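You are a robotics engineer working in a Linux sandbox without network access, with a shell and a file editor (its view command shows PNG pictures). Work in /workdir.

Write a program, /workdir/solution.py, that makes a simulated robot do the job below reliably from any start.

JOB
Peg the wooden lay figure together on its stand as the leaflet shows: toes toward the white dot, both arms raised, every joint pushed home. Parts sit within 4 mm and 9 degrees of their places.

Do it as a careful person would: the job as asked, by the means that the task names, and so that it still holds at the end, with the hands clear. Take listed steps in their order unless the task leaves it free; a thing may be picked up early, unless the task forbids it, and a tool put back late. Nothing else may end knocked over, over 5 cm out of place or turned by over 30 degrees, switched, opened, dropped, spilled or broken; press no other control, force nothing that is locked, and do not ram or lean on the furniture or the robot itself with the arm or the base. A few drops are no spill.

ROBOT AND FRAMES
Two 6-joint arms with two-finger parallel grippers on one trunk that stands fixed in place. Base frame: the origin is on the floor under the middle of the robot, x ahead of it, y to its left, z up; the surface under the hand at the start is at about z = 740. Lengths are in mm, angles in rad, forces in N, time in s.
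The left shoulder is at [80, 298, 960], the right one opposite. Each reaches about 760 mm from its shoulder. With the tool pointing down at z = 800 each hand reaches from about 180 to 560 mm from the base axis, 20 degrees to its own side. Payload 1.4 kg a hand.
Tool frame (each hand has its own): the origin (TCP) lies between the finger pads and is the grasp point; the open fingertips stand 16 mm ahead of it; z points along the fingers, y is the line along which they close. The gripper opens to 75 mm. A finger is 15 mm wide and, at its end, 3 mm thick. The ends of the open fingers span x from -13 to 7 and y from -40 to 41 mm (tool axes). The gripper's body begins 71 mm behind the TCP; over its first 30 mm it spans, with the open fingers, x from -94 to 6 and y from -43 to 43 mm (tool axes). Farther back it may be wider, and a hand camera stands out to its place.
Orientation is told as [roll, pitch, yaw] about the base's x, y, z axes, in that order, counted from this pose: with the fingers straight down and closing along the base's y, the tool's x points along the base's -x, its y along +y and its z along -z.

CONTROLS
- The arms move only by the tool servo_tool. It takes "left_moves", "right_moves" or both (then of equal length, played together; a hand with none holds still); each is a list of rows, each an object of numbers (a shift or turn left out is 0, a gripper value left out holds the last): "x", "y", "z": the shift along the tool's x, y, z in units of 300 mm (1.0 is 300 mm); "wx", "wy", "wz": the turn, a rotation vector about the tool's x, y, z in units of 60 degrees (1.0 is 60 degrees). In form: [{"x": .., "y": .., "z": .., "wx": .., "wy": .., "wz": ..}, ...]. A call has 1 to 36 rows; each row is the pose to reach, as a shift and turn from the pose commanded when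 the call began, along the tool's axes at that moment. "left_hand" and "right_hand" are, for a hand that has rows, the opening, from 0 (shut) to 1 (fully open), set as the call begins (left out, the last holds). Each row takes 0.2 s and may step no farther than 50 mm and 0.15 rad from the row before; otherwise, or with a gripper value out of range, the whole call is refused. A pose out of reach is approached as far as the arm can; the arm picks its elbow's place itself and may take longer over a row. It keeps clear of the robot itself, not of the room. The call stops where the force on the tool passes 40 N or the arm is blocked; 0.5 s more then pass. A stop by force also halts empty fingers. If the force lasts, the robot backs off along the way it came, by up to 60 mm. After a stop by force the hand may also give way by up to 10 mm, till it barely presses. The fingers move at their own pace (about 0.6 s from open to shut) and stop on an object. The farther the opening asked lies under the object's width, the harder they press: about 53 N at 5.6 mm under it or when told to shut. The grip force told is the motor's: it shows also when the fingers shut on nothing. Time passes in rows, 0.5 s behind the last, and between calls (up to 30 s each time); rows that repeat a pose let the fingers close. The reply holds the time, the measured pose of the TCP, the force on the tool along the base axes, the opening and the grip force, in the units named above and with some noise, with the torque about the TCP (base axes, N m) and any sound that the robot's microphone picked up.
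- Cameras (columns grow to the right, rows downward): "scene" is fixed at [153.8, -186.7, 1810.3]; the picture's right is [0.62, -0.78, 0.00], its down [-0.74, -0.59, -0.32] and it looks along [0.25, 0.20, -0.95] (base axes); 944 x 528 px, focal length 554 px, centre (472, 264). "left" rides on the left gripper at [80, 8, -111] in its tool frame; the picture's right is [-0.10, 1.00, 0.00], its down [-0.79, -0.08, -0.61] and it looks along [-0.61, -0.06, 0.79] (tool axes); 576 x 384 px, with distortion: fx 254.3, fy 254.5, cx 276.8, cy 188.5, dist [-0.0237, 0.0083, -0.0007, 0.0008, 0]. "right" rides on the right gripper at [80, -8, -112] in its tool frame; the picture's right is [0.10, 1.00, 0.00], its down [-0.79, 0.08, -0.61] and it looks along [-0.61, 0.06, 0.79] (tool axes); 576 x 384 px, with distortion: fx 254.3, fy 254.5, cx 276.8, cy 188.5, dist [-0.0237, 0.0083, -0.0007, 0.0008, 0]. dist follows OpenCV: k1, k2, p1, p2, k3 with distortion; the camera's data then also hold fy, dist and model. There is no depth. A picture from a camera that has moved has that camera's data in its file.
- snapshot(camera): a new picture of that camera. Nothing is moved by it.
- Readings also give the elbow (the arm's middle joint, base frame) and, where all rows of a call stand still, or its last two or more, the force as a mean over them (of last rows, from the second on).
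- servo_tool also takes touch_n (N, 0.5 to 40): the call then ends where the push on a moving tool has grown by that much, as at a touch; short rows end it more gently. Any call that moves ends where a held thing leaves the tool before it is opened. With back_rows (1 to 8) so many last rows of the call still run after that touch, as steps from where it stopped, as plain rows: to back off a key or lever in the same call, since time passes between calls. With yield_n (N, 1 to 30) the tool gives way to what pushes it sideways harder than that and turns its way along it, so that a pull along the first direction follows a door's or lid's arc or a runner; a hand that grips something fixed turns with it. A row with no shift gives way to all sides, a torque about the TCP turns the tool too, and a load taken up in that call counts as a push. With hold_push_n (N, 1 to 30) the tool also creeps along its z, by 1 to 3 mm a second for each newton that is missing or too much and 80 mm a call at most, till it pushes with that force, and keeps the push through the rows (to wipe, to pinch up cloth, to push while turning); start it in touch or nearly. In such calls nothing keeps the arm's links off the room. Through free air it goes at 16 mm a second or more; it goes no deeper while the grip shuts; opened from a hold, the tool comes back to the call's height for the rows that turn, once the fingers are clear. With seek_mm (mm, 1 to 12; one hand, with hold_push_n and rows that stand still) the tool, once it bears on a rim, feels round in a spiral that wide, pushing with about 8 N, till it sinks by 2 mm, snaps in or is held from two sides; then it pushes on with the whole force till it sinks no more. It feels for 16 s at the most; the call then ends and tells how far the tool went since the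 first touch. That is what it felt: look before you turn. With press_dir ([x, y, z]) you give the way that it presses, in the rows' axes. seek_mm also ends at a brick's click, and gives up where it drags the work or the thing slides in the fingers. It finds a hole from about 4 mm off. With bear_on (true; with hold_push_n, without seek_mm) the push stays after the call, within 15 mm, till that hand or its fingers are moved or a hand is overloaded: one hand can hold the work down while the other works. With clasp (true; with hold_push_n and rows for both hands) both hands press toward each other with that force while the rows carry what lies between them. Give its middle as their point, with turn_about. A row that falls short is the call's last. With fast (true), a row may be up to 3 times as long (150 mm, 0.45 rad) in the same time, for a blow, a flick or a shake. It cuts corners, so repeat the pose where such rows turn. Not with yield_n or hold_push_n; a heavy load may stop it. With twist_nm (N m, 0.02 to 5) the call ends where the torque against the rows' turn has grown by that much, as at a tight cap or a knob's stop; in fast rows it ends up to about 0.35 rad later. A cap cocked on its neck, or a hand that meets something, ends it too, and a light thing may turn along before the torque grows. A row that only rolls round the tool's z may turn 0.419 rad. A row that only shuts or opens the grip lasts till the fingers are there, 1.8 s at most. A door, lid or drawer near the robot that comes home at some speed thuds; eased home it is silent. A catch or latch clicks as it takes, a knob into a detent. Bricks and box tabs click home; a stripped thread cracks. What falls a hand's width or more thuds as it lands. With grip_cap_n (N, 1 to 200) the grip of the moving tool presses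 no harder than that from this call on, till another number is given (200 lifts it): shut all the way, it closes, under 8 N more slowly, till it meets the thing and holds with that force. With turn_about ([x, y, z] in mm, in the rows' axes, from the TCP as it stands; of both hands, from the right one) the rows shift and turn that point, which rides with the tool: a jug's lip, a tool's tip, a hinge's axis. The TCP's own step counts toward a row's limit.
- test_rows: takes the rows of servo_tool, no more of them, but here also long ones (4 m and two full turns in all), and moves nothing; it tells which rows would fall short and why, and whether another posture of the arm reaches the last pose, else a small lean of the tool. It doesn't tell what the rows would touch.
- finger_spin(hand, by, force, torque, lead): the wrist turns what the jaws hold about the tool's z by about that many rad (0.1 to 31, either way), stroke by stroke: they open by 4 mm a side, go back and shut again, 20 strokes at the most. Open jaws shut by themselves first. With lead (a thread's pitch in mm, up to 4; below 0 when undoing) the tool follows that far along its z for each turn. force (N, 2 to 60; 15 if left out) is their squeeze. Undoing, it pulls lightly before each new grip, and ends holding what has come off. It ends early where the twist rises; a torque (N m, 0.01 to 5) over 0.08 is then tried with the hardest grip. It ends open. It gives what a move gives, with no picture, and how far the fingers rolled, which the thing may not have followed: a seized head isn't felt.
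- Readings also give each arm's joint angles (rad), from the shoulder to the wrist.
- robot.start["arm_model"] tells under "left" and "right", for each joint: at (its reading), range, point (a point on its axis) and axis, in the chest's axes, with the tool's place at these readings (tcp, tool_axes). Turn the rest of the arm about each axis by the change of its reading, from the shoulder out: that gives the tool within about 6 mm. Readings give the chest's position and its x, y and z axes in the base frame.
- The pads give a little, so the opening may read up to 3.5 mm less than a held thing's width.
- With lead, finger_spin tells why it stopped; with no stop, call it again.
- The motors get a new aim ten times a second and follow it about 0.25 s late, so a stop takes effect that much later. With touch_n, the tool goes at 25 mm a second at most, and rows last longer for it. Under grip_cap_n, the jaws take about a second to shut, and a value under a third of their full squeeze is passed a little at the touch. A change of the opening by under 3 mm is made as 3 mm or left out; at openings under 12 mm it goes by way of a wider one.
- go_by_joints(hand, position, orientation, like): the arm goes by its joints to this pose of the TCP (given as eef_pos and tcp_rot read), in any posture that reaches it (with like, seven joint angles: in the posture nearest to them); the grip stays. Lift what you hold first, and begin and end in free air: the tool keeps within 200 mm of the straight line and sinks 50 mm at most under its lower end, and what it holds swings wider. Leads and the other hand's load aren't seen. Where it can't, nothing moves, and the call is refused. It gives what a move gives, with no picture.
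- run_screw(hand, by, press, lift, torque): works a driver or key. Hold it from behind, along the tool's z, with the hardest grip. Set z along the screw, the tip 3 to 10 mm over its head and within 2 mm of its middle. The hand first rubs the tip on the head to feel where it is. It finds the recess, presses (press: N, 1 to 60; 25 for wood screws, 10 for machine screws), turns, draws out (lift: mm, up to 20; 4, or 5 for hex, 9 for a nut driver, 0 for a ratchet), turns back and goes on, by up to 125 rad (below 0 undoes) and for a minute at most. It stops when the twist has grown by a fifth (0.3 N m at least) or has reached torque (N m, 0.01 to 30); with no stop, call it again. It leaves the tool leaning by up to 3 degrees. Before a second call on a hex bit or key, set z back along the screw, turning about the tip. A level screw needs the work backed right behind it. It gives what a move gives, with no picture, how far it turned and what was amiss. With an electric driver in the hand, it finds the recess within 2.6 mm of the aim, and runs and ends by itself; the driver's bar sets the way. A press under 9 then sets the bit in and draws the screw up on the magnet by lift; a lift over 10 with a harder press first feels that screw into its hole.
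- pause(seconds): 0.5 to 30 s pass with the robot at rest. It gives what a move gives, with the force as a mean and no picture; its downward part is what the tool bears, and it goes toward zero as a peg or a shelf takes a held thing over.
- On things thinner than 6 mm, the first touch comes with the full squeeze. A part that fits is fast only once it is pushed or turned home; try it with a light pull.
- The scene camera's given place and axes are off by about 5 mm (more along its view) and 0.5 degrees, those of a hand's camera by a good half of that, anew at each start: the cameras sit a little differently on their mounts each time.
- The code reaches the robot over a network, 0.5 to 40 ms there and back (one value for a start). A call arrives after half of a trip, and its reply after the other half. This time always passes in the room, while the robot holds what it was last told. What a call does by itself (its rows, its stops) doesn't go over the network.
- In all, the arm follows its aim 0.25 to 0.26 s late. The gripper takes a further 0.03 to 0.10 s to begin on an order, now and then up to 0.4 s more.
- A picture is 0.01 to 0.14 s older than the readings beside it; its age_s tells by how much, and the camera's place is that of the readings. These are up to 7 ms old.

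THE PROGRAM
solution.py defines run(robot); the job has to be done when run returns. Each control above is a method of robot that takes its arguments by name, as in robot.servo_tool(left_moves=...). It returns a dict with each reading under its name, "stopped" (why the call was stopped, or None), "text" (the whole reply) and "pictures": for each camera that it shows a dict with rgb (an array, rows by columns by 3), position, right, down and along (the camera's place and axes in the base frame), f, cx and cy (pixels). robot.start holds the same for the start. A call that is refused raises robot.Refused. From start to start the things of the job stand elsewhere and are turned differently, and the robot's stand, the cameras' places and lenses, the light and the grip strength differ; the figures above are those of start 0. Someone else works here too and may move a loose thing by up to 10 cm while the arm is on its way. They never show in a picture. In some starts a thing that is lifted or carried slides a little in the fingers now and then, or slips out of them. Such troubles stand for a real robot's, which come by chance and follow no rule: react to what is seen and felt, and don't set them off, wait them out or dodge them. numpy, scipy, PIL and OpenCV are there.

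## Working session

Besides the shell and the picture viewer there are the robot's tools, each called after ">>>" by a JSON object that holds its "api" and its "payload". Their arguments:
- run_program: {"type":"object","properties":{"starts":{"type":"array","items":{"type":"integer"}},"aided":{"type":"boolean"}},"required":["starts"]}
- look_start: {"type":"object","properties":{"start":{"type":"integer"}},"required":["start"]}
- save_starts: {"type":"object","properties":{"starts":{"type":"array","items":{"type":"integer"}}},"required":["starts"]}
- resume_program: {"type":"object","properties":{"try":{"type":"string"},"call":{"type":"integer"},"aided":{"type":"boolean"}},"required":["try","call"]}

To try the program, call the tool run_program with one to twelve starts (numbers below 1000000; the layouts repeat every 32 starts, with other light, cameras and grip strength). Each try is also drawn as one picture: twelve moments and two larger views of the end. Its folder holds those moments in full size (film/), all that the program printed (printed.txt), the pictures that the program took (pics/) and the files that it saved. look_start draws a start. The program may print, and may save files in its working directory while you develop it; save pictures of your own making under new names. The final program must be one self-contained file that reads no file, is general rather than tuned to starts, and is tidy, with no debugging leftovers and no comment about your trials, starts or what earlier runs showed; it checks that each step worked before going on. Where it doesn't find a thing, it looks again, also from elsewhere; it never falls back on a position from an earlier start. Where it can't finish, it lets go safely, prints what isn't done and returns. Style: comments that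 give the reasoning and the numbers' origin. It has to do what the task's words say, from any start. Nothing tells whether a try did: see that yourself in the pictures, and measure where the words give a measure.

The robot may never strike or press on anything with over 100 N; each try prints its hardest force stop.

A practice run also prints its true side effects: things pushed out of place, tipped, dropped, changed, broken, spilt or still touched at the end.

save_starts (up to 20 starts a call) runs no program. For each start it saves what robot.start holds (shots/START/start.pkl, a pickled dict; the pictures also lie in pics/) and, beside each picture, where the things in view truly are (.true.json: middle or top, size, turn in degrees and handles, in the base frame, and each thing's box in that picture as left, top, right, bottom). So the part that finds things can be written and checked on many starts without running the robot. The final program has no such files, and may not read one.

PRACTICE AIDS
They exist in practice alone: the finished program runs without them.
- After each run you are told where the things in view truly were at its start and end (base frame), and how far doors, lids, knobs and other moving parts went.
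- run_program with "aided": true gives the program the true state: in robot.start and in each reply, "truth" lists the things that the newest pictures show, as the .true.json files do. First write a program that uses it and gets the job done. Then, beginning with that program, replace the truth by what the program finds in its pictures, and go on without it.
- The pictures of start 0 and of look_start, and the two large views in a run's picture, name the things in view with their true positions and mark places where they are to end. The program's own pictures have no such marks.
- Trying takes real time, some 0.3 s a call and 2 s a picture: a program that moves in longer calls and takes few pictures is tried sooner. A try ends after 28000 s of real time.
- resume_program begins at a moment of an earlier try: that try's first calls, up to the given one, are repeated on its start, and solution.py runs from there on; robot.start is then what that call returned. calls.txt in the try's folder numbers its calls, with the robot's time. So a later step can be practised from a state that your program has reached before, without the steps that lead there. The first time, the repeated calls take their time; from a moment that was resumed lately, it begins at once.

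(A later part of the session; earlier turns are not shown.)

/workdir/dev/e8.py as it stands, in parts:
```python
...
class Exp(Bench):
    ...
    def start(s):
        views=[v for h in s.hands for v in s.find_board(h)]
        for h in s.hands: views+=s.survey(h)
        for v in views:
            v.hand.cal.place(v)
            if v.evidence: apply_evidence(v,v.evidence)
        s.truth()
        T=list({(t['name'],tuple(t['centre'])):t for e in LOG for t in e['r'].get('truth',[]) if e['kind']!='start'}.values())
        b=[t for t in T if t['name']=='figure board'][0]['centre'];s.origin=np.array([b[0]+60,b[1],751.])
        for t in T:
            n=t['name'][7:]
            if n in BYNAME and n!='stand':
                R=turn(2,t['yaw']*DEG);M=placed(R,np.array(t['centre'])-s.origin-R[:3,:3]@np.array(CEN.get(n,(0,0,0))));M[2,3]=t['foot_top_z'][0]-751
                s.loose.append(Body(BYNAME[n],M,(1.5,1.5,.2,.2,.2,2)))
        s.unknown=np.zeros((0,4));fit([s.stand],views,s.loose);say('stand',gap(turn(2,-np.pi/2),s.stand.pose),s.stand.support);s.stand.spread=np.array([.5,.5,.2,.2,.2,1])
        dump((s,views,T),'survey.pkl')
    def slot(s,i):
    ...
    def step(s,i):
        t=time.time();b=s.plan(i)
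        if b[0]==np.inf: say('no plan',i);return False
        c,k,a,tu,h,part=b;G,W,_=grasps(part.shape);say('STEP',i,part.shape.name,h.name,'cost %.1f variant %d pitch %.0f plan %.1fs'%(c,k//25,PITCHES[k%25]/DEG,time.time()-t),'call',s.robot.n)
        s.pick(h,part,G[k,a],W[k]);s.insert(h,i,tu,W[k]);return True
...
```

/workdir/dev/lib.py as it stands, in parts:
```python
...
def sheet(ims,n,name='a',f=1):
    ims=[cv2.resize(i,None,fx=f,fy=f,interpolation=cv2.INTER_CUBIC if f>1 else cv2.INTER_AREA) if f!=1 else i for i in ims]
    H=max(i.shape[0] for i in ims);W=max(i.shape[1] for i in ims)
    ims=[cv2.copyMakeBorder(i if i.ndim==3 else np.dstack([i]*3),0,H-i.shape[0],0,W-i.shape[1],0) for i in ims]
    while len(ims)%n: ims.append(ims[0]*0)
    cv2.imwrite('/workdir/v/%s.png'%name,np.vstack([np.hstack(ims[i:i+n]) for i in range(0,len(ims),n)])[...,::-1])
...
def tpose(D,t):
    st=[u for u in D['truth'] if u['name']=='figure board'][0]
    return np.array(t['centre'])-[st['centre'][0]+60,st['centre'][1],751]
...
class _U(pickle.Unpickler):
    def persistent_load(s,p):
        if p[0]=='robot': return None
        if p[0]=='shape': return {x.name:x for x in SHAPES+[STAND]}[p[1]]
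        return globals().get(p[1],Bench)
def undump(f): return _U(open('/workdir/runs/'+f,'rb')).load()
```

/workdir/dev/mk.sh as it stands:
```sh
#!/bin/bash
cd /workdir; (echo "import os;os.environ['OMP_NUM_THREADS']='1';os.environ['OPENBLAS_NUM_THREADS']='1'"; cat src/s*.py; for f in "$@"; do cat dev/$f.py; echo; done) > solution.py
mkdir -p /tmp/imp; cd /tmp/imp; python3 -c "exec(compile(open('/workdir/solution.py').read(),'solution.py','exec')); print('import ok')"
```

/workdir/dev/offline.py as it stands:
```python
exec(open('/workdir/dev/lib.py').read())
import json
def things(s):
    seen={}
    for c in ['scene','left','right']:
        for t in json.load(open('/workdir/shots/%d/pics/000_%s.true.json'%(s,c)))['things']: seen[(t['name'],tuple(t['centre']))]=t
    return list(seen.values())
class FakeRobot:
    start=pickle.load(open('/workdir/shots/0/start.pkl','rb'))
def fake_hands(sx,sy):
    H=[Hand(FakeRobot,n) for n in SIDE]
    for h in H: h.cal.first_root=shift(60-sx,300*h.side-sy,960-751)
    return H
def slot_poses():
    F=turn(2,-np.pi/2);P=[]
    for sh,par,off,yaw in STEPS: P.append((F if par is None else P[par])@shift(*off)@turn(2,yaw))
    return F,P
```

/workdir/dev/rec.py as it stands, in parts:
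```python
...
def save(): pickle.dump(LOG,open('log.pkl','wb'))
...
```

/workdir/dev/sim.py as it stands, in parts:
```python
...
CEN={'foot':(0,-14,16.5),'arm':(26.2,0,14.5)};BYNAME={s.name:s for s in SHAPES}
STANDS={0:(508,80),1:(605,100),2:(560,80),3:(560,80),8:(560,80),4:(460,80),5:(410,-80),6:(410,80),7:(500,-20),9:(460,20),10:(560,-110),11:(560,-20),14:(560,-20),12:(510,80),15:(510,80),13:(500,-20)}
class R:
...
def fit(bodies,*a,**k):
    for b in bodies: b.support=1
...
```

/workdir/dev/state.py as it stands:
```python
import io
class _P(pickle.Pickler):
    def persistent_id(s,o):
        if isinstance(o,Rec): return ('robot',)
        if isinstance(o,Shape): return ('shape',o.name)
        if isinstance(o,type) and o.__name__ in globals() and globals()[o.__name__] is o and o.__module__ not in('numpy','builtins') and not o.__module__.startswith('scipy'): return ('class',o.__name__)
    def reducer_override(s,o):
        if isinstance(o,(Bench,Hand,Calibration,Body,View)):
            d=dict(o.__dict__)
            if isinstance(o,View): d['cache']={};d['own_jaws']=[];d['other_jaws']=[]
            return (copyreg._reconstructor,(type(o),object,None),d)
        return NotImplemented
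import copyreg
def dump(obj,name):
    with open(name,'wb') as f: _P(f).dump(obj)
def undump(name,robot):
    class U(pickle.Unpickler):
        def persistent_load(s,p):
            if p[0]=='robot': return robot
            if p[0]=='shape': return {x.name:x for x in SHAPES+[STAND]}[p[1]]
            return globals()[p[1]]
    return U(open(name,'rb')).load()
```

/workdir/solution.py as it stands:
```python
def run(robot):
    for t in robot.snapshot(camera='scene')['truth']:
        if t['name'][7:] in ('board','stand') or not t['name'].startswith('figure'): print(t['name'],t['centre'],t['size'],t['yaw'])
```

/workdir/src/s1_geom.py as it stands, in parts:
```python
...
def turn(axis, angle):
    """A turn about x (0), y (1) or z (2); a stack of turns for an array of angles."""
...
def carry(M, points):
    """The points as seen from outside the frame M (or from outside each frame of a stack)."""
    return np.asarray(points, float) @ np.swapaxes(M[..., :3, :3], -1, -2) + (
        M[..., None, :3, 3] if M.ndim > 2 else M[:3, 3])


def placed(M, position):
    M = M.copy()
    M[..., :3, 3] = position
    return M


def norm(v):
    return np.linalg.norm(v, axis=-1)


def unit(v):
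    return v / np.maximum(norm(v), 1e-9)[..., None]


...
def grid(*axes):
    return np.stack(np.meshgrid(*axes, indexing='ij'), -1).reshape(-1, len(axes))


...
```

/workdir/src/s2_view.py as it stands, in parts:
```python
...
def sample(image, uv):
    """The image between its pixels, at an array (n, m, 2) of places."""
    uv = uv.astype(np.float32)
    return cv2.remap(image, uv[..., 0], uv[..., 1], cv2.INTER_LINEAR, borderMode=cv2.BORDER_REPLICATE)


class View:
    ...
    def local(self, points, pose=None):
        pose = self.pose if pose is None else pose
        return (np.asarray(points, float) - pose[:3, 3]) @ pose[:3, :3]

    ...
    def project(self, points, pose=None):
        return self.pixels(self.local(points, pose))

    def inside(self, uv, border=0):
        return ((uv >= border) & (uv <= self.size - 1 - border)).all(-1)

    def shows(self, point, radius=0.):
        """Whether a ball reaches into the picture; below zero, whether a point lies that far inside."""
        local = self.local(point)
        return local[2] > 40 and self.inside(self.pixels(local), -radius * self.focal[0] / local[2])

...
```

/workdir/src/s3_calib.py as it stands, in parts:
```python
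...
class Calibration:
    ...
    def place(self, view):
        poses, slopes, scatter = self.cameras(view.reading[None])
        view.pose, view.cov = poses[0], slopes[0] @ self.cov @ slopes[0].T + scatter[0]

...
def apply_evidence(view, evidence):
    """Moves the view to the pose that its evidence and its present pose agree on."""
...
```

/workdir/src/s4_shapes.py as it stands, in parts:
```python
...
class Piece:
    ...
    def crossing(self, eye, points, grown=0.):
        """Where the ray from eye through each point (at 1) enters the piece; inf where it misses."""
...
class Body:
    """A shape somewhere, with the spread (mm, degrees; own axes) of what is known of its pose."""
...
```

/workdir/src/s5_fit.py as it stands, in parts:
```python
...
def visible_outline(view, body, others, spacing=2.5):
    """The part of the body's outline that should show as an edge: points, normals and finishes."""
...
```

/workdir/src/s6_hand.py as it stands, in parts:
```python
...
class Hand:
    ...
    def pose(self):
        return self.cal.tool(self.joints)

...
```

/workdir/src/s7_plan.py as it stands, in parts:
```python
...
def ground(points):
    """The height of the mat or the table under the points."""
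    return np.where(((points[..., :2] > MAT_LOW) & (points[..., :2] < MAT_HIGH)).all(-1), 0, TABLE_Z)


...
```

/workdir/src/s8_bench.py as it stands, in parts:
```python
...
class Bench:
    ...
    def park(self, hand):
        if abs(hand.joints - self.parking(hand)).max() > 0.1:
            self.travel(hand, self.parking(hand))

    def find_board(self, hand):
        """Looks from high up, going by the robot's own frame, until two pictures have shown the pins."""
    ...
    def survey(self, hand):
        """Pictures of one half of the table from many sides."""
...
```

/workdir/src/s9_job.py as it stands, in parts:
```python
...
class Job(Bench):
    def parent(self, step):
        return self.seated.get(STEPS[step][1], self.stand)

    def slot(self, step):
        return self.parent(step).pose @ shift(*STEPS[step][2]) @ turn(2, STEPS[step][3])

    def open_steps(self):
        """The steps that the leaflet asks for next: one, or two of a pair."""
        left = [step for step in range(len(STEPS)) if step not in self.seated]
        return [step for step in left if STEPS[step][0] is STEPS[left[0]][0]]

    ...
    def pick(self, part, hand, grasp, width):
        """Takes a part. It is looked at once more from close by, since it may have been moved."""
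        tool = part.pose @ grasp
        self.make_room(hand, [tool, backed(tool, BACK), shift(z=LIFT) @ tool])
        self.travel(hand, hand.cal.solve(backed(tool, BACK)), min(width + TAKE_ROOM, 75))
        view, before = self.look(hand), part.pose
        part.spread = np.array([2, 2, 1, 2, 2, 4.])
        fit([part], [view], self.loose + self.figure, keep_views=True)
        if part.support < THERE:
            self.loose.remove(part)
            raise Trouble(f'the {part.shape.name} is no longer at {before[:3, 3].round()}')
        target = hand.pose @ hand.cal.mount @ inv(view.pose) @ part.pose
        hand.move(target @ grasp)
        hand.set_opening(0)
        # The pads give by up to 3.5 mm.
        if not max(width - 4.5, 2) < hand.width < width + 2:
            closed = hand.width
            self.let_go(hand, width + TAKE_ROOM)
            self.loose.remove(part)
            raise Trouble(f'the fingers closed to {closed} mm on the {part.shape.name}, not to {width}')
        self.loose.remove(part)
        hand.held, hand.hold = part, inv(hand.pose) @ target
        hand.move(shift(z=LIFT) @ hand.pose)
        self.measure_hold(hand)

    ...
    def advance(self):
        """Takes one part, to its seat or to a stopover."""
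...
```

```bash
cd /workdir; sed -i 's/1:(605,100)/1:(610,80)/; s/13:(500,-20)/13:(510,20)/' dev/sim.py
cat > dev/tiles.py <<'E'
CEN={'foot':(0,-14,16.5),'arm':(26.2,0,14.5)}
BYNAME={s.name:s for s in SHAPES+[STAND]}
def crop(v,c,r,n=300):
    eye=v.pose[:3,3];d=c-eye;L=norm(d);d=d/L;right=unit(np.cross(d,UP));down=np.cross(d,right)
    g=(np.arange(n)-(n-1)/2)/(n/2)*r;P=c+g[None,:,None]*right+g[:,None,None]*down
    uv=v.project(P).astype(np.float32)
    return cv2.remap(v.rgb,uv[...,0],uv[...,1],cv2.INTER_CUBIC),(lambda Q:(lambda q:np.stack([q@right,q@down],-1)/(q@d)[...,None]*L/r*(n/2)+(n-1)/2)(Q-eye))
STRIP=[]
def tile(v,c,bodies,text,r=50,n=220):
    im,pr=crop(v,c,r,n)
    for b in bodies:
        if not v.shows(b.centre,b.shape.radius): continue
        for q in pr(carry(b.pose,visible_outline(v,b,bodies,5)[0])): cv2.circle(im,tuple(np.round(q*16).astype(int).tolist()),9,(0,255,0),-1,cv2.LINE_AA,4)
    cv2.putText(im,text,(3,14),0,.45,(255,255,0),1);STRIP.append(im)
def flush(name,n=6):
    if not STRIP: return
    while len(STRIP)%n: STRIP.append(STRIP[0]*0)
    cv2.imwrite(name+'.jpg',np.vstack([np.hstack(STRIP[i:i+n]) for i in range(0,len(STRIP),n)])[...,::-1]);STRIP.clear()
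E
cat > dev/aid.py <<'E'
import traceback
class Aid(Job):
    def seen(s,since=0):
        return list({(t['name'],tuple(t['centre'])):t for e in LOG[since:] for t in e['r'].get('truth',[]) if e['kind']!='start'}.values())
    def body(s,t):
        n=t['name'][7:];R=turn(2,t['yaw']*DEG);M=placed(R,np.array(t['centre'])-s.origin-R[:3,:3]@np.array(CEN.get(n,(0,0,0))));M[2,3]=t['foot_top_z'][0]-751
        return Body(BYNAME[n],M,(1.5,1.5,.2,.2,.2,2))
    def show(s):
        say('   truth',[(t['name'][7:],*np.round(np.array(t['centre'])-s.origin).astype(int).tolist(),round(t['yaw']),t['tilt']) for t in s.seen(-2) if t['name'][7:] in BYNAME and norm((np.array(t['centre'])-s.origin)[:2])<100])
    def start(s):
        views=[v for h in s.hands for v in s.find_board(h)]
        for h in s.hands: views+=s.survey(h)
        for v in views:
            v.hand.cal.place(v)
            if v.evidence: apply_evidence(v,v.evidence)
        T=s.seen();b=[t for t in T if t['name']=='figure board'][0]['centre'];s.origin=np.array([b[0]+60,b[1],751.])
        s.loose=[s.body(t) for t in T if t['name'][7:] in BYNAME and t['name'][7:]!='stand'];say('origin',s.origin,len(s.loose))
        s.unknown=np.zeros((0,4));fit([s.stand],views,s.loose);say('stand',gap(turn(2,-np.pi/2),s.stand.pose),s.stand.support);s.stand.spread=np.array([.5,.5,.2,.2,.2,1])
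        dump((s,views,T),'survey.pkl')
    def refind(s,shape):
        for h in s.hands: s.park(h)
        k=len(LOG)
        for c in ('scene','left','right'): s.robot.snapshot(camera=c)
        for t in s.seen(k):
            if t['name'][7:]==shape.name and t['tilt']<5:
                b=s.body(t)
                if all(norm(b.centre-o.centre)>10 for o in s.loose+s.figure): s.loose.append(b);say('refound',b.centre)
    def pick(s,part,hand,grasp,width):
        say('PICK',part.shape.name,hand.name,part.centre,'pitch %.0f'%(np.arccos(-grasp[2,2])/DEG),'grip z %.0f'%grasp[2,3],'call',s.robot.n,'t',s.robot.last.get('clock'));Job.pick(s,part,hand,grasp,width)
        say('   width',hand.width,width,'hold',gap(inv(grasp),hand.hold),'%.2f'%part.support)
    def put_down(s,h,b): say('   put down at',b.centre);return Job.put_down(s,h,b)
    def seat(s,h,step,pose):
        s.step=step;s.twist=turn(2,gap(s.slot(step),pose)[5]*DEG);say('   seat',step,'call',s.robot.n)
        try: Job.seat(s,h,step,pose)
        finally: s.show();flush('%02d_%d'%(step,s.robot.n))
    def observe(s,part,spread,learn=False):
        par=s.parent(s.step);p0=par.pose;views=Job.observe(s,part,spread,learn);h=[x for x in s.hands if x.held is part]
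        say('     e',gap(s.slot(s.step),part.pose@inv(s.twist)),'%.2f'%part.support,'parent',gap(p0,par.pose),'%.2f'%par.support,h[0].force if h else '')
        for v in views: tile(v,s.slot(s.step)[:3,3]+[0,0,10],[part]+s.figure,'%d'%s.robot.n)
        return views
RESUME=None;LAST=17
def run(robot):
    robot=Rec(robot)
    if RESUME: s=undump(RESUME,robot);robot.n=s.n;robot.last=robot.start
    else: s=Aid(robot);s.start()
    for k in range(40):
        if len(s.seated)>=LAST: break
        s.n=robot.n;dump(s,'call%04d.pkl'%s.n);shape=STEPS[s.open_steps()[0]][0]
        try: s.advance()
        except Trouble as e:
            say('TROUBLE',e)
            if 'no longer' in str(e): s.refind(shape)
            else: print(e,len(s.seated));break
    else: print('out of rounds')
    save()
E
cat > dev/cfg.py <<'E'
E
bash dev/mk.sh rec state tiles aid cfg
```

```text
import ok
```

>>> {"api": "run_program", "payload": {"starts": [0,12], "aided": true}}

```text
start 0: the program ran to its end; ended at 123 s after 90 calls; force stops 0; side effects: none; picture: runs/015_start0/film.png
truly, at the start (base frame, mm): figure foot middle [470.0, 405.0, 767.0], turned -90.0 degrees; figure foot middle [410.0, 1.0, 767.0], turned 33.0 degrees; figure shin middle [635.0, 268.0, 777.0], turned 5.0 degrees; figure shin middle [350.0, 65.0, 788.0], turned -87.0 degrees; figure thigh middle [551.0, 342.0, 790.0], turned -38.0 degrees; figure thigh middle [331.0, -84.0, 790.0], turned 55.0 degrees; figure pelvis middle [301.0, 221.0, 775.0], turned 165.0 degrees; figure waist ball middle [500.0, -91.0, 768.0], turned -3.0 degrees; figure torso middle [339.0, 443.0, 786.0], turned -79.0 degrees; figure neck middle [575.0, 279.0, 765.0], turned -2.0 degrees; figure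 head middle [504.0, -266.0, 773.0], turned 149.0 degrees; figure arm middle [376.0, 272.0, 766.0], turned -177.0 degrees; figure arm middle [390.0, -234.0, 766.0], turned -118.0 degrees; figure forearm middle [396.0, 351.0, 779.0], turned -102.0 degrees; figure forearm middle [506.0, -161.0, 779.0], turned -2.0 degrees; figure hand middle [568.0, 407.0, 769.0], turned 62.0 degrees
truly, at the end (base frame, mm): figure foot middle [381.0, 166.0, 767.0], turned -104.0 degrees; figure foot middle [494.0, 99.0, 787.0], turned -91.0 degrees; figure shin middle [635.0, 268.0, 777.0], turned 5.0 degrees; figure shin middle [350.0, 65.0, 788.0], turned -88.0 degrees; figure thigh middle [551.0, 342.0, 790.0], turned -38.0 degrees; figure thigh middle [331.0, -84.0, 790.0], turned 55.0 degrees; figure pelvis middle [301.0, 221.0, 775.0], turned 165.0 degrees; figure waist ball middle [500.0, -91.0, 768.0], turned -3.0 degrees; figure torso middle [339.0, 443.0, 786.0], turned -79.0 degrees; figure head middle [504.0, -266.0, 773.0], turned 149.0 degrees; figure arm middle [376.0, 272.0, 766.0], turned -177.0 degrees; figure arm middle [390.0, -234.0, 766.0], turned -118.0 degrees; figure forearm middle [396.0, 351.0, 779.0], turned -102.0 degrees; figure forearm middle [506.0, -161.0, 779.0], turned -2.0 degrees; figure hand middle [568.0, 407.0, 769.0], turned 62.0 degrees; figure hand middle [542.0, -174.0, 769.0], turned -57.0 degrees
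the foot is not where it was put down 1

start 12: the program crashed; ended at 56 s after 46 calls; force stops 0; side effects: none; picture: runs/015_start12/film.png
truly, at the start (base frame, mm): figure foot middle [551.0, 336.0, 767.0], turned 69.0 degrees; figure foot middle [336.0, -72.0, 767.0], turned 57.0 degrees; figure shin middle [516.0, 185.0, 788.0], turned 32.0 degrees; figure shin middle [475.0, -259.0, 788.0], turned -86.0 degrees; figure thigh middle [414.0, 323.0, 790.0], turned -124.0 degrees; figure thigh middle [358.0, -123.0, 790.0], turned 87.0 degrees; figure pelvis middle [392.0, 129.0, 775.0], turned -42.0 degrees; figure waist ball middle [400.0, -137.0, 768.0], turned -1.0 degrees; figure torso middle [646.0, 292.0, 775.0], turned -51.0 degrees; figure neck middle [549.0, 242.0, 765.0], turned -69.0 degrees; figure head middle [565.0, -73.0, 773.0], turned 47.0 degrees; figure arm middle [514.0, 408.0, 766.0], turned 155.0 degrees; figure arm middle [485.0, -200.0, 766.0], turned 13.0 degrees; figure forearm middle [648.0, 372.0, 768.0], turned 53.0 degrees; figure forearm middle [385.0, -183.0, 779.0], turned -169.0 degrees; figure hand middle [327.0, 440.0, 769.0], turned -126.0 degrees
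truly, at the end (base frame, mm): figure foot middle [551.0, 336.0, 767.0], turned 69.0 degrees; figure foot middle [336.0, -72.0, 767.0], turned 57.0 degrees; figure shin middle [516.0, 185.0, 788.0], turned 32.0 degrees; figure shin middle [475.0, -259.0, 788.0], turned -86.0 degrees; figure thigh middle [414.0, 323.0, 790.0], turned -124.0 degrees; figure thigh middle [358.0, -123.0, 790.0], turned 87.0 degrees; figure pelvis middle [392.0, 129.0, 775.0], turned -42.0 degrees; figure waist ball middle [400.0, -137.0, 768.0], turned -1.0 degrees; figure torso middle [646.0, 292.0, 775.0], turned -51.0 degrees; figure neck middle [549.0, 242.0, 765.0], turned -69.0 degrees; figure head middle [565.0, -73.0, 773.0], turned 47.0 degrees; figure arm middle [514.0, 408.0, 766.0], turned 155.0 degrees; figure arm middle [485.0, -200.0, 766.0], turned 13.0 degrees; figure forearm middle [648.0, 372.0, 768.0], turned 53.0 degrees; figure forearm middle [385.0, -183.0, 779.0], turned -169.0 degrees; figure hand middle [327.0, 440.0, 769.0], turned -126.0 degrees
Traceback (most recent call last):
  File "solution.py", line 1762, in run
    else: s=Aid(robot);s.start()
                       ~~~~~~~^^
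  File "solution.py", line 1733, in start
    T=s.seen();b=[t for t in T if t['name']=='figure board'][0]['centre'];s.origin=np.array([b[0]+60,b[1],751.])
                 ~~~~~~~~~~~~~~~~~~~~~~~~~~~~~~~~~~~~~~~~~~~^^^
IndexError: list index out of range
```

```bash
cd /workdir; cat runs/015_start0/out.txt; ls runs/015_start0 runs/015_start0/pics | tail -30; tail -12 runs/015_start0/calls.txt | cut -c1-200
```

```text
origin [508.  80. 751.] 17
stand [-0.29  0.16  0.14  0.04  0.05  0.04] 0.8176404912541868
PICK foot left [-98.  -79.   16.5] pitch 52 grip z 27 call 44 t 52.5
   width 15.8 18.0 hold [-4.41  0.62 -2.09  1.23  4.57  2.16] 0.83
   seat 1 call 50
     e [-8.21  1.82 23.74 -0.61  0.48 -0.32] 0.83 parent [ 0.18 -0.16  0.06  0.   -0.11 -0.07] 0.77 [-3.8  0.1  1.1]
     e [ 0.51  1.08 13.77  0.15  0.69  0.65] 0.88 parent [-0.08 -0.24 -0.01  0.03 -0.04 -0.06] 0.70 [1.  0.2 0.6]
     e [-0.21  0.68 13.68  0.53  0.08 -0.29] 0.88 parent [ 0.04 -0.04 -0.03  0.02  0.01 -0.15] 0.71 [-0.8 -0.2  0.7]
     e [ 0.55  0.24  8.36 -0.74  0.42 -0.58] 0.91 parent [ 0.25 -0.08 -0.05 -0.03  0.03 -0.05] 0.73 [-3.9  2.1  4.3]
     e [ 0.62 -0.12 12.14  0.14  0.76 -0.6 ] 0.92 parent [ 0.03  0.12 -0.01  0.01  0.   -0.02] 0.72 [-4.1 -1.2  0.3]
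     e [ 0.23 -0.17  3.83 -0.12  0.93 -0.28] 0.92 parent [-0.05 -0.    0.03 -0.05  0.11  0.04] 0.68 [-0.2  0.5  0.7]
     e [-0.03 -0.2  -1.24 -0.45  0.33  0.55] 0.89 parent [-0.07  0.15  0.05 -0.   -0.02  0.05] 0.80 
   truth [('foot', -14, 19, 36, -91, 0)]
PICK foot left [-38.  325.   16.5] pitch 8 grip z 27 call 76 t None
   width 17.6 18.0 hold [ 0.58  1.52  0.92  1.37 -0.71  0.22] 0.19
   put down at [-120.    90.    16.5]
TROUBLE the foot is not where it was put down
069_right.json
069_right.png
071_left.json
071_left.png
072_right.json
072_right.png
075_left.json
075_left.png
076_right.json
076_right.png
079_left.json
079_left.png
080_right.json
080_right.png
082_left.json
082_left.png
083_right.json
083_right.png
088_left.json
088_left.png
089_right.json
089_right.png
092_left.json
092_left.png
096_left.json
096_left.png
100_left.json
100_left.png
106_left.json
106_left.png
79 106.9 s servo_tool
80 107.9 s servo_tool
81 109.2 s servo_tool
82 109.3 s snapshot
83 114.1 s servo_tool
84 117.1 s servo_tool
85 117.1 s snapshot
86 118.5 s servo_tool
87 119.9 s servo_tool
88 120.8 s servo_tool
89 122.8 s servo_tool
90 122.8 s snapshot
```

```bash
cd /workdir; rm -f v/a.png; python3 - <<'E'
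exec(open('dev/lib.py').read())
sheet([cv2.imread('runs/015_start0/pics/%s_left.png'%n)[...,::-1] for n in ('092','096','100','106')],2)
E
```

```text
(no output)
```

View /workdir/v/a.png

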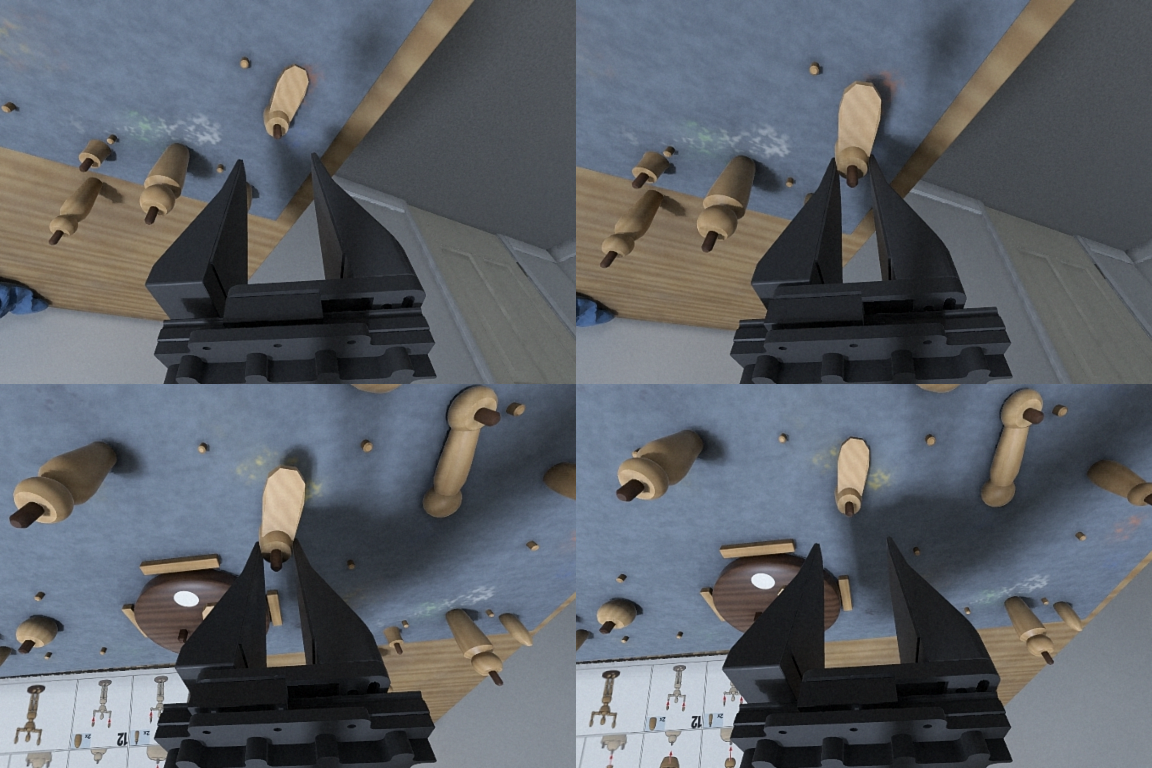

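```bash
cd /workdir; cat > dev/surv.py <<'E'
def run(robot):
    robot=Rec(robot);s=Job(robot)
    views=[v for h in s.hands for v in s.find_board(h)]
    for h in s.hands: views+=s.survey(h)
    T=list({(t['name'],tuple(t['centre'])):t for e in LOG for t in e['r'].get('truth',[])}.values())
    dump((s,views,T),'survey.pkl');say(len(views),len(T),[bool(v.evidence) for v in views])
E
python3 - <<'E'
s=open('/workdir/dev/state.py').read()
s=s.replace("d['cache']={};d['own_jaws']=[];d['other_jaws']=[]","d['cache']={}")
s=s.replace("if isinstance(o,Shape): return ('shape',o.name)","if isinstance(o,Shape): return ('jaws',)+o.key if o.name=='gripper' else ('shape',o.name)")
s=s.replace("            if p[0]=='shape'","            if p[0]=='jaws': return jaw_shape(*p[1:])\n            if p[0]=='shape'")
s+='''
_js=jaw_shape
def jaw_shape(*k):
    x=_js(*k);x.key=k;return x
'''
open('/workdir/dev/state.py','w').write(s)
s=open('/workdir/dev/lib.py').read()
s=s.replace("        if p[0]=='shape'","        if p[0]=='jaws': return jaw_shape(*p[1:])\n        if p[0]=='shape'")
open('/workdir/dev/lib.py','w').write(s)
E
bash dev/mk.sh rec state surv
```

```text
import ok
```

>>> {"api": "run_program", "payload": {"starts": [1,2,4,5,6,9,10,14], "aided": true}}

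```text
start 1: the program ran to its end; ended at 57 s after 46 calls; force stops 0; side effects: none; picture: runs/016_start1/film.png
truly, at the start (base frame, mm): figure foot middle [694.0, 266.0, 767.0], turned -72.0 degrees; figure foot middle [458.0, -35.0, 767.0], turned -84.0 degrees; figure shin middle [568.0, 459.0, 788.0], turned -128.0 degrees; figure shin middle [517.0, 85.0, 788.0], turned -21.0 degrees; figure thigh middle [470.0, 431.0, 790.0], turned -22.0 degrees; figure thigh middle [683.0, -223.0, 790.0], turned -95.0 degrees; figure pelvis middle [374.0, 315.0, 772.0], turned 176.0 degrees; figure waist ball middle [409.0, 37.0, 768.0], turned 69.0 degrees; figure torso middle [668.0, 425.0, 786.0], turned -14.0 degrees; figure neck middle [496.0, 336.0, 765.0], turned 146.0 degrees; figure head middle [491.0, -111.0, 773.0], turned 34.0 degrees; figure arm middle [544.0, 260.0, 766.0], turned 46.0 degrees; figure arm middle [461.0, -240.0, 766.0], turned 79.0 degrees; figure forearm middle [674.0, 180.0, 779.0], turned 29.0 degrees; figure forearm middle [585.0, -166.0, 779.0], turned -63.0 degrees; figure hand middle [568.0, 178.0, 769.0], turned 129.0 degrees
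truly, at the end (base frame, mm): figure foot middle [694.0, 266.0, 767.0], turned -72.0 degrees; figure foot middle [458.0, -35.0, 767.0], turned -84.0 degrees; figure shin middle [568.0, 459.0, 788.0], turned -128.0 degrees; figure shin middle [517.0, 85.0, 788.0], turned -21.0 degrees; figure thigh middle [470.0, 431.0, 790.0], turned -22.0 degrees; figure thigh middle [683.0, -223.0, 790.0], turned -95.0 degrees; figure pelvis middle [374.0, 315.0, 772.0], turned 176.0 degrees; figure torso middle [668.0, 425.0, 786.0], turned -14.0 degrees; figure neck middle [496.0, 336.0, 765.0], turned 146.0 degrees; figure head middle [491.0, -111.0, 773.0], turned 34.0 degrees; figure arm middle [544.0, 260.0, 766.0], turned 46.0 degrees; figure arm middle [461.0, -240.0, 766.0], turned 79.0 degrees; figure forearm middle [674.0, 180.0, 779.0], turned 29.0 degrees; figure forearm middle [585.0, -166.0, 779.0], turned -63.0 degrees; figure hand middle [568.0, 178.0, 769.0], turned 129.0 degrees; figure hand middle [546.0, -184.0, 769.0], turned 143.0 degrees

start 2: the program ran to its end; ended at 55 s after 46 calls; force stops 0; side effects: none; picture: runs/016_start2/film.png
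truly, at the start (base frame, mm): figure foot middle [567.0, 299.0, 767.0], turned 173.0 degrees; figure foot middle [558.0, -162.0, 767.0], turned -21.0 degrees; figure shin middle [529.0, 416.0, 788.0], turned 13.0 degrees; figure shin middle [380.0, -52.0, 788.0], turned -83.0 degrees; figure thigh middle [671.0, 367.0, 779.0], turned -156.0 degrees; figure thigh middle [503.0, -291.0, 790.0], turned 129.0 degrees; figure pelvis middle [340.0, -114.0, 775.0], turned -24.0 degrees; figure waist ball middle [678.0, 88.0, 757.0], turned 91.0 degrees; figure torso middle [710.0, 411.0, 759.0], turned 84.0 degrees; figure neck middle [685.0, 260.0, 754.0], turned -147.0 degrees; figure head middle [463.0, 34.0, 773.0], turned -176.0 degrees; figure arm middle [695.0, 200.0, 755.0], turned 135.0 degrees; figure arm middle [496.0, -103.0, 766.0], turned 10.0 degrees; figure forearm middle [483.0, 192.0, 779.0], turned -48.0 degrees; figure forearm middle [392.0, -205.0, 779.0], turned -97.0 degrees; figure hand middle [452.0, 482.0, 746.0], turned 1.0 degrees
truly, at the end (base frame, mm): figure foot middle [567.0, 299.0, 767.0], turned 173.0 degrees; figure foot middle [558.0, -162.0, 767.0], turned -21.0 degrees; figure shin middle [529.0, 416.0, 788.0], turned 13.0 degrees; figure shin middle [380.0, -52.0, 788.0], turned -83.0 degrees; figure thigh middle [671.0, 367.0, 779.0], turned -156.0 degrees; figure thigh middle [503.0, -291.0, 790.0], turned 129.0 degrees; figure pelvis middle [340.0, -114.0, 775.0], turned -24.0 degrees; figure waist ball middle [678.0, 88.0, 757.0], turned 91.0 degrees; figure torso middle [710.0, 411.0, 759.0], turned 84.0 degrees; figure neck middle [685.0, 260.0, 754.0], turned -147.0 degrees; figure head middle [463.0, 34.0, 773.0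], turned -176.0 degrees; figure arm middle [695.0, 200.0, 755.0], turned 135.0 degrees; figure arm middle [496.0, -103.0, 766.0], turned 10.0 degrees; figure forearm middle [483.0, 192.0, 779.0], turned -48.0 degrees; figure forearm middle [392.0, -205.0, 779.0], turned -97.0 degrees; figure hand middle [452.0, 482.0, 746.0], turned 1.0 degrees

start 4: the program ran to its end; ended at 54 s after 44 calls; force stops 0; side effects: none; picture: runs/016_start4/film.png
truly, at the start (base frame, mm): figure foot middle [358.0, 265.0, 767.0], turned 59.0 degrees; figure foot middle [460.0, -184.0, 767.0], turned 144.0 degrees; figure shin middle [590.0, 338.0, 777.0], turned 54.0 degrees; figure shin middle [447.0, -91.0, 788.0], turned 148.0 degrees; figure thigh middle [366.0, 432.0, 790.0], turned 62.0 degrees; figure thigh middle [341.0, 27.0, 790.0], turned -3.0 degrees; figure pelvis middle [252.0, -28.0, 775.0], turned 171.0 degrees; figure waist ball middle [347.0, -200.0, 768.0], turned 2.0 degrees; figure torso middle [417.0, 350.0, 786.0], turned -169.0 degrees; figure neck middle [588.0, 279.0, 754.0], turned -43.0 degrees; figure head middle [333.0, -30.0, 773.0], turned 24.0 degrees; figure arm middle [267.0, 301.0, 766.0], turned -87.0 degrees; figure arm middle [296.0, -269.0, 766.0], turned 55.0 degrees; figure forearm middle [570.0, 453.0, 768.0], turned -169.0 degrees; figure forearm middle [384.0, -141.0, 779.0], turned 103.0 degrees; figure hand middle [593.0, 386.0, 746.0], turned 85.0 degrees
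truly, at the end (base frame, mm): figure foot middle [358.0, 265.0, 767.0], turned 59.0 degrees; figure foot middle [460.0, -184.0, 767.0], turned 144.0 degrees; figure shin middle [590.0, 338.0, 777.0], turned 54.0 degrees; figure shin middle [447.0, -91.0, 788.0], turned 148.0 degrees; figure thigh middle [366.0, 432.0, 790.0], turned 62.0 degrees; figure thigh middle [341.0, 27.0, 790.0], turned -3.0 degrees; figure pelvis middle [252.0, -28.0, 775.0], turned 171.0 degrees; figure waist ball middle [347.0, -200.0, 768.0], turned 2.0 degrees; figure torso middle [417.0, 350.0, 786.0], turned -169.0 degrees; figure neck middle [588.0, 279.0, 754.0], turned -43.0 degrees; figure head middle [333.0, -30.0, 773.0], turned 24.0 degrees; figure arm middle [267.0, 301.0, 766.0], turned -87.0 degrees; figure arm middle [296.0, -269.0, 766.0], turned 55.0 degrees; figure forearm middle [570.0, 453.0, 768.0], turned -169.0 degrees; figure forearm middle [384.0, -141.0, 779.0], turned 103.0 degrees; figure hand middle [593.0, 386.0, 746.0], turned 85.0 degrees

start 5: the program ran to its end; ended at 54 s after 46 calls; force stops 0; side effects: none; picture: runs/016_start5/film.png
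truly, at the start (base frame, mm): figure foot middle [300.0, 50.0, 767.0], turned -104.0 degrees; figure foot middle [226.0, -250.0, 767.0], turned -164.0 degrees; figure shin middle [318.0, 116.0, 788.0], turned -105.0 degrees; figure shin middle [329.0, -419.0, 788.0], turned -174.0 degrees; figure thigh middle [427.0, 249.0, 790.0], turned 70.0 degrees; figure thigh middle [426.0, -401.0, 790.0], turned -104.0 degrees; figure pelvis middle [207.0, -109.0, 775.0], turned 84.0 degrees; figure waist ball middle [389.0, -188.0, 768.0], turned 5.0 degrees; figure torso middle [567.0, 239.0, 759.0], turned -91.0 degrees; figure neck middle [414.0, 124.0, 765.0], turned -163.0 degrees; figure head middle [461.0, -225.0, 773.0], turned 113.0 degrees; figure arm middle [341.0, 194.0, 766.0], turned -34.0 degrees; figure arm middle [269.0, -395.0, 766.0], turned -105.0 degrees; figure forearm middle [525.0, 1.0, 768.0], turned -99.0 degrees; figure forearm middle [310.0, -124.0, 779.0], turned 127.0 degrees; figure hand middle [534.0, 57.0, 758.0], turned 73.0 degrees
truly, at the end (base frame, mm): figure foot middle [300.0, 50.0, 767.0], turned -104.0 degrees; figure foot middle [226.0, -250.0, 767.0], turned -164.0 degrees; figure shin middle [318.0, 116.0, 788.0], turned -105.0 degrees; figure shin middle [329.0, -419.0, 788.0], turned -174.0 degrees; figure thigh middle [427.0, 249.0, 790.0], turned 70.0 degrees; figure thigh middle [426.0, -401.0, 790.0], turned -104.0 degrees; figure pelvis middle [207.0, -109.0, 775.0], turned 84.0 degrees; figure waist ball middle [389.0, -188.0, 768.0], turned 5.0 degrees; figure torso middle [567.0, 239.0, 759.0], turned -91.0 degrees; figure neck middle [414.0, 124.0, 765.0], turned -163.0 degrees; figure head middle [461.0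, -225.0, 773.0], turned 113.0 degrees; figure arm middle [341.0, 194.0, 766.0], turned -34.0 degrees; figure arm middle [269.0, -395.0, 766.0], turned -105.0 degrees; figure forearm middle [525.0, 1.0, 768.0], turned -99.0 degrees; figure forearm middle [310.0, -124.0, 779.0], turned 127.0 degrees; figure hand middle [534.0, 57.0, 758.0], turned 73.0 degrees

start 6: the program ran to its end; ended at 60 s after 50 calls; force stops 0; side effects: none; picture: runs/016_start6/film.png
truly, at the start (base frame, mm): figure foot middle [333.0, 408.0, 767.0], turned 93.0 degrees; figure foot middle [418.0, -295.0, 767.0], turned 15.0 degrees; figure shin middle [419.0, 317.0, 788.0], turned 95.0 degrees; figure shin middle [365.0, -16.0, 788.0], turned -1.0 degrees; figure thigh middle [550.0, 194.0, 752.0], turned 93.0 degrees; figure thigh middle [412.0, -216.0, 790.0], turned 150.0 degrees; figure pelvis middle [201.0, 145.0, 775.0], turned 95.0 degrees; figure waist ball middle [270.0, 65.0, 768.0], turned 5.0 degrees; figure torso middle [492.0, 445.0, 786.0], turned -74.0 degrees; figure neck middle [343.0, 357.0, 765.0], turned 176.0 degrees; figure head middle [411.0, -94.0, 773.0], turned -13.0 degrees; figure arm middle [339.0, 296.0, 766.0], turned -107.0 degrees; figure arm middle [377.0, -163.0, 766.0], turned 178.0 degrees; figure forearm middle [404.0, 276.0, 779.0], turned 40.0 degrees; figure forearm middle [215.0, 26.0, 779.0], turned 107.0 degrees; figure hand middle [546.0, 284.0, 758.0], turned -54.0 degrees
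truly, at the end (base frame, mm): figure foot middle [333.0, 408.0, 767.0], turned 93.0 degrees; figure foot middle [418.0, -295.0, 767.0], turned 15.0 degrees; figure shin middle [419.0, 317.0, 788.0], turned 95.0 degrees; figure shin middle [365.0, -16.0, 788.0], turned -1.0 degrees; figure thigh middle [550.0, 194.0, 752.0], turned 93.0 degrees; figure thigh middle [412.0, -216.0, 790.0], turned 150.0 degrees; figure pelvis middle [201.0, 145.0, 775.0], turned 95.0 degrees; figure waist ball middle [270.0, 65.0, 768.0], turned 5.0 degrees; figure torso middle [492.0, 445.0, 786.0], turned -74.0 degrees; figure neck middle [343.0, 357.0, 765.0], turned 176.0 degrees; figure head middle [411.0, -94.0, 773.0], turned -13.0 degrees; figure arm middle [339.0, 296.0, 766.0], turned -107.0 degrees; figure arm middle [377.0, -163.0, 766.0], turned 178.0 degrees; figure forearm middle [404.0, 276.0, 779.0], turned 40.0 degrees; figure forearm middle [215.0, 26.0, 779.0], turned 107.0 degrees; figure hand middle [546.0, 284.0, 758.0], turned -54.0 degrees

start 9: the program ran to its end; ended at 55 s after 48 calls; force stops 0; side effects: none; picture: runs/016_start9/film.png
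truly, at the start (base frame, mm): figure foot middle [492.0, 223.0, 767.0], turned -110.0 degrees; figure foot middle [387.0, -105.0, 767.0], turned 37.0 degrees; figure shin middle [587.0, 118.0, 777.0], turned -55.0 degrees; figure shin middle [548.0, 30.0, 788.0], turned -84.0 degrees; figure thigh middle [427.0, 400.0, 790.0], turned -64.0 degrees; figure thigh middle [286.0, -313.0, 790.0], turned -19.0 degrees; figure pelvis middle [225.0, -182.0, 772.0], turned 16.0 degrees; figure waist ball middle [279.0, -27.0, 768.0], turned 116.0 degrees; figure torso middle [521.0, 373.0, 786.0], turned -75.0 degrees; figure neck middle [602.0, 264.0, 754.0], turned -98.0 degrees; figure head middle [420.0, -302.0, 773.0], turned 165.0 degrees; figure arm middle [346.0, 378.0, 766.0], turned -166.0 degrees; figure arm middle [324.0, -140.0, 766.0], turned -109.0 degrees; figure forearm middle [474.0, 138.0, 779.0], turned -135.0 degrees; figure forearm middle [338.0, 27.0, 779.0], turned 114.0 degrees; figure hand middle [501.0, 300.0, 769.0], turned 87.0 degrees
truly, at the end (base frame, mm): figure foot middle [492.0, 223.0, 767.0], turned -110.0 degrees; figure foot middle [387.0, -105.0, 767.0], turned 37.0 degrees; figure shin middle [587.0, 118.0, 777.0], turned -55.0 degrees; figure shin middle [548.0, 30.0, 788.0], turned -84.0 degrees; figure thigh middle [427.0, 400.0, 790.0], turned -64.0 degrees; figure thigh middle [286.0, -313.0, 790.0], turned -19.0 degrees; figure pelvis middle [225.0, -182.0, 772.0], turned 16.0 degrees; figure waist ball middle [279.0, -27.0, 768.0], turned 116.0 degrees; figure torso middle [521.0, 373.0, 786.0], turned -75.0 degrees; figure neck middle [602.0, 264.0, 754.0], turned -98.0 degrees; figure head middle [420.0, -302.0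, 773.0], turned 165.0 degrees; figure arm middle [346.0, 378.0, 766.0], turned -166.0 degrees; figure arm middle [324.0, -140.0, 766.0], turned -109.0 degrees; figure forearm middle [474.0, 138.0, 779.0], turned -135.0 degrees; figure forearm middle [338.0, 27.0, 779.0], turned 114.0 degrees; figure hand middle [501.0, 300.0, 769.0], turned 87.0 degrees

start 10: the program ran to its end; ended at 52 s after 42 calls; force stops 0; side effects: none; picture: runs/016_start10/film.png
truly, at the start (base frame, mm): figure foot middle [575.0, 163.0, 767.0], turned 72.0 degrees; figure foot middle [454.0, -215.0, 767.0], turned 151.0 degrees; figure shin middle [501.0, 4.0, 788.0], turned 175.0 degrees; figure shin middle [386.0, -115.0, 788.0], turned 93.0 degrees; figure thigh middle [702.0, 189.0, 779.0], turned 151.0 degrees; figure thigh middle [689.0, -113.0, 779.0], turned -136.0 degrees; figure pelvis middle [318.0, -13.0, 769.0], turned 103.0 degrees; figure waist ball middle [359.0, -174.0, 768.0], turned -113.0 degrees; figure torso middle [620.0, 236.0, 786.0], turned 138.0 degrees; figure neck middle [535.0, 215.0, 765.0], turned 136.0 degrees; figure head middle [450.0, -285.0, 773.0], turned 81.0 degrees; figure arm middle [545.0, 112.0, 766.0], turned -172.0 degrees; figure arm middle [442.0, -368.0, 766.0], turned 163.0 degrees; figure forearm middle [360.0, 177.0, 779.0], turned 45.0 degrees; figure forearm middle [367.0, -438.0, 779.0], turned -25.0 degrees; figure hand middle [391.0, 252.0, 769.0], turned -25.0 degrees
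truly, at the end (base frame, mm): figure foot middle [575.0, 163.0, 767.0], turned 72.0 degrees; figure foot middle [454.0, -215.0, 767.0], turned 151.0 degrees; figure shin middle [501.0, 4.0, 788.0], turned 175.0 degrees; figure shin middle [386.0, -115.0, 788.0], turned 93.0 degrees; figure thigh middle [702.0, 189.0, 779.0], turned 151.0 degrees; figure thigh middle [689.0, -113.0, 779.0], turned -136.0 degrees; figure pelvis middle [318.0, -13.0, 769.0], turned 103.0 degrees; figure waist ball middle [359.0, -174.0, 768.0], turned -113.0 degrees; figure torso middle [620.0, 236.0, 786.0], turned 138.0 degrees; figure neck middle [535.0, 215.0, 765.0], turned 136.0 degrees; figure head middle [450.0, -285.0, 773.0], turned 81.0 degrees; figure arm middle [545.0, 112.0, 766.0], turned -172.0 degrees; figure arm middle [442.0, -368.0, 766.0], turned 163.0 degrees; figure forearm middle [360.0, 177.0, 779.0], turned 45.0 degrees; figure forearm middle [367.0, -438.0, 779.0], turned -25.0 degrees; figure hand middle [391.0, 252.0, 769.0], turned -25.0 degrees

start 14: the program ran to its end; ended at 55 s after 46 calls; force stops 0; side effects: none; picture: runs/016_start14/film.png
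truly, at the start (base frame, mm): figure foot middle [551.0, 339.0, 767.0], turned -32.0 degrees; figure foot middle [459.0, -266.0, 767.0], turned -78.0 degrees; figure shin middle [542.0, 96.0, 788.0], turned 122.0 degrees; figure shin middle [379.0, -181.0, 788.0], turned 178.0 degrees; figure thigh middle [697.0, 204.0, 752.0], turned -105.0 degrees; figure thigh middle [365.0, -276.0, 790.0], turned 76.0 degrees; figure pelvis middle [403.0, 25.0, 775.0], turned -90.0 degrees; figure waist ball middle [440.0, -94.0, 768.0], turned -10.0 degrees; figure torso middle [620.0, 296.0, 786.0], turned -73.0 degrees; figure neck middle [451.0, 62.0, 765.0], turned -51.0 degrees; figure head middle [468.0, -164.0, 773.0], turned 72.0 degrees; figure arm middle [528.0, 154.0, 766.0], turned -3.0 degrees; figure arm middle [448.0, -344.0, 766.0], turned 138.0 degrees; figure forearm middle [594.0, 106.0, 779.0], turned -110.0 degrees; figure forearm middle [569.0, -211.0, 779.0], turned -163.0 degrees; figure hand middle [682.0, 291.0, 758.0], turned 35.0 degrees
truly, at the end (base frame, mm): figure foot middle [551.0, 339.0, 767.0], turned -32.0 degrees; figure foot middle [459.0, -266.0, 767.0], turned -78.0 degrees; figure shin middle [542.0, 96.0, 788.0], turned 122.0 degrees; figure shin middle [379.0, -181.0, 788.0], turned 178.0 degrees; figure thigh middle [697.0, 204.0, 752.0], turned -105.0 degrees; figure thigh middle [365.0, -276.0, 790.0], turned 76.0 degrees; figure pelvis middle [403.0, 25.0, 775.0], turned -90.0 degrees; figure waist ball middle [440.0, -94.0, 768.0], turned -10.0 degrees; figure torso middle [620.0, 296.0, 786.0], turned -73.0 degrees; figure neck middle [451.0, 62.0, 765.0], turned -51.0 degrees; figure head middle [468.0, -164.0, 773.0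], turned 72.0 degrees; figure arm middle [528.0, 154.0, 766.0], turned -3.0 degrees; figure arm middle [448.0, -344.0, 766.0], turned 138.0 degrees; figure forearm middle [594.0, 106.0, 779.0], turned -110.0 degrees; figure forearm middle [569.0, -211.0, 779.0], turned -163.0 degrees; figure hand middle [414.0, -47.0, 769.0], turned -116.0 degrees
```

```bash
cd /workdir
cat > dev/det.py <<'E'
exec(open('/workdir/dev/lib.py').read())
exec(open('/workdir/dev/tiles.py').read())
STANDS={0:(508,80),1:(610,80),2:(560,80),4:(460,80),5:(410,-80),6:(410,80),9:(460,20),10:(560,-110),14:(560,-20)}
def survey(n):
    s,V,T=undump('016_start%d/survey.pkl'%n)
    for v in V:
        v.hand.cal.place(v)
        if v.evidence: apply_evidence(v,v.evidence)
    o=np.array([*STANDS[n],751.])
    b=[t for t in T if t['name']=='figure board']
    if b: o[:2]=b[0]['centre'][0]+60,b[0]['centre'][1]
    T=[(t['name'][7:],np.array(t['centre'])-o,t['yaw'],t['tilt']) for t in T if t['name'][7:] in BYNAME and t['name'][7:]!='stand']
    return s,V,T
E
cat > dev/t6.py <<'E'
exec(open('/workdir/dev/det.py').read())
s,V,T=survey(2);print(len(V),len(T))
xs,ys=np.arange(260,-330,-2.),np.arange(520,-520,-2.)
P=grid(xs,ys,[0.]).reshape(len(xs),len(ys),3);P[...,2]=ground(P)
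O=[];M=[]
for v in V:
    uv=v.project(P);ok=v.inside(uv,2)&(v.local(P)[...,2]>30)&(norm(P-v.pose[:3,3])<560)
    for b in v.screens:
        for pc in b.shape.pieces:
            back=inv(b.pose);ok&=(pc.crossing(carry(back,v.pose[:3,3]),carry(back,P.reshape(-1,3)),2)>1).reshape(ok.shape)
    O.append(np.where(ok[...,None],sample(v.smooth,uv),np.nan));M.append(ok)
O=np.array(O);med=np.nan_to_num(np.nanmedian(O,0))
f=lambda x:np.nan_to_num(x).clip(0,255).astype(np.uint8)
sheet([f(med),f(np.sum(M,0)*20.),f(O[7]),f(O[8])],2)
E
rm -f v/a.png; python3 dev/t6.py 2>&1 | grep -v Warn
```

```text
  O=np.array(O);med=np.nan_to_num(np.nanmedian(O,0))
23 16
```

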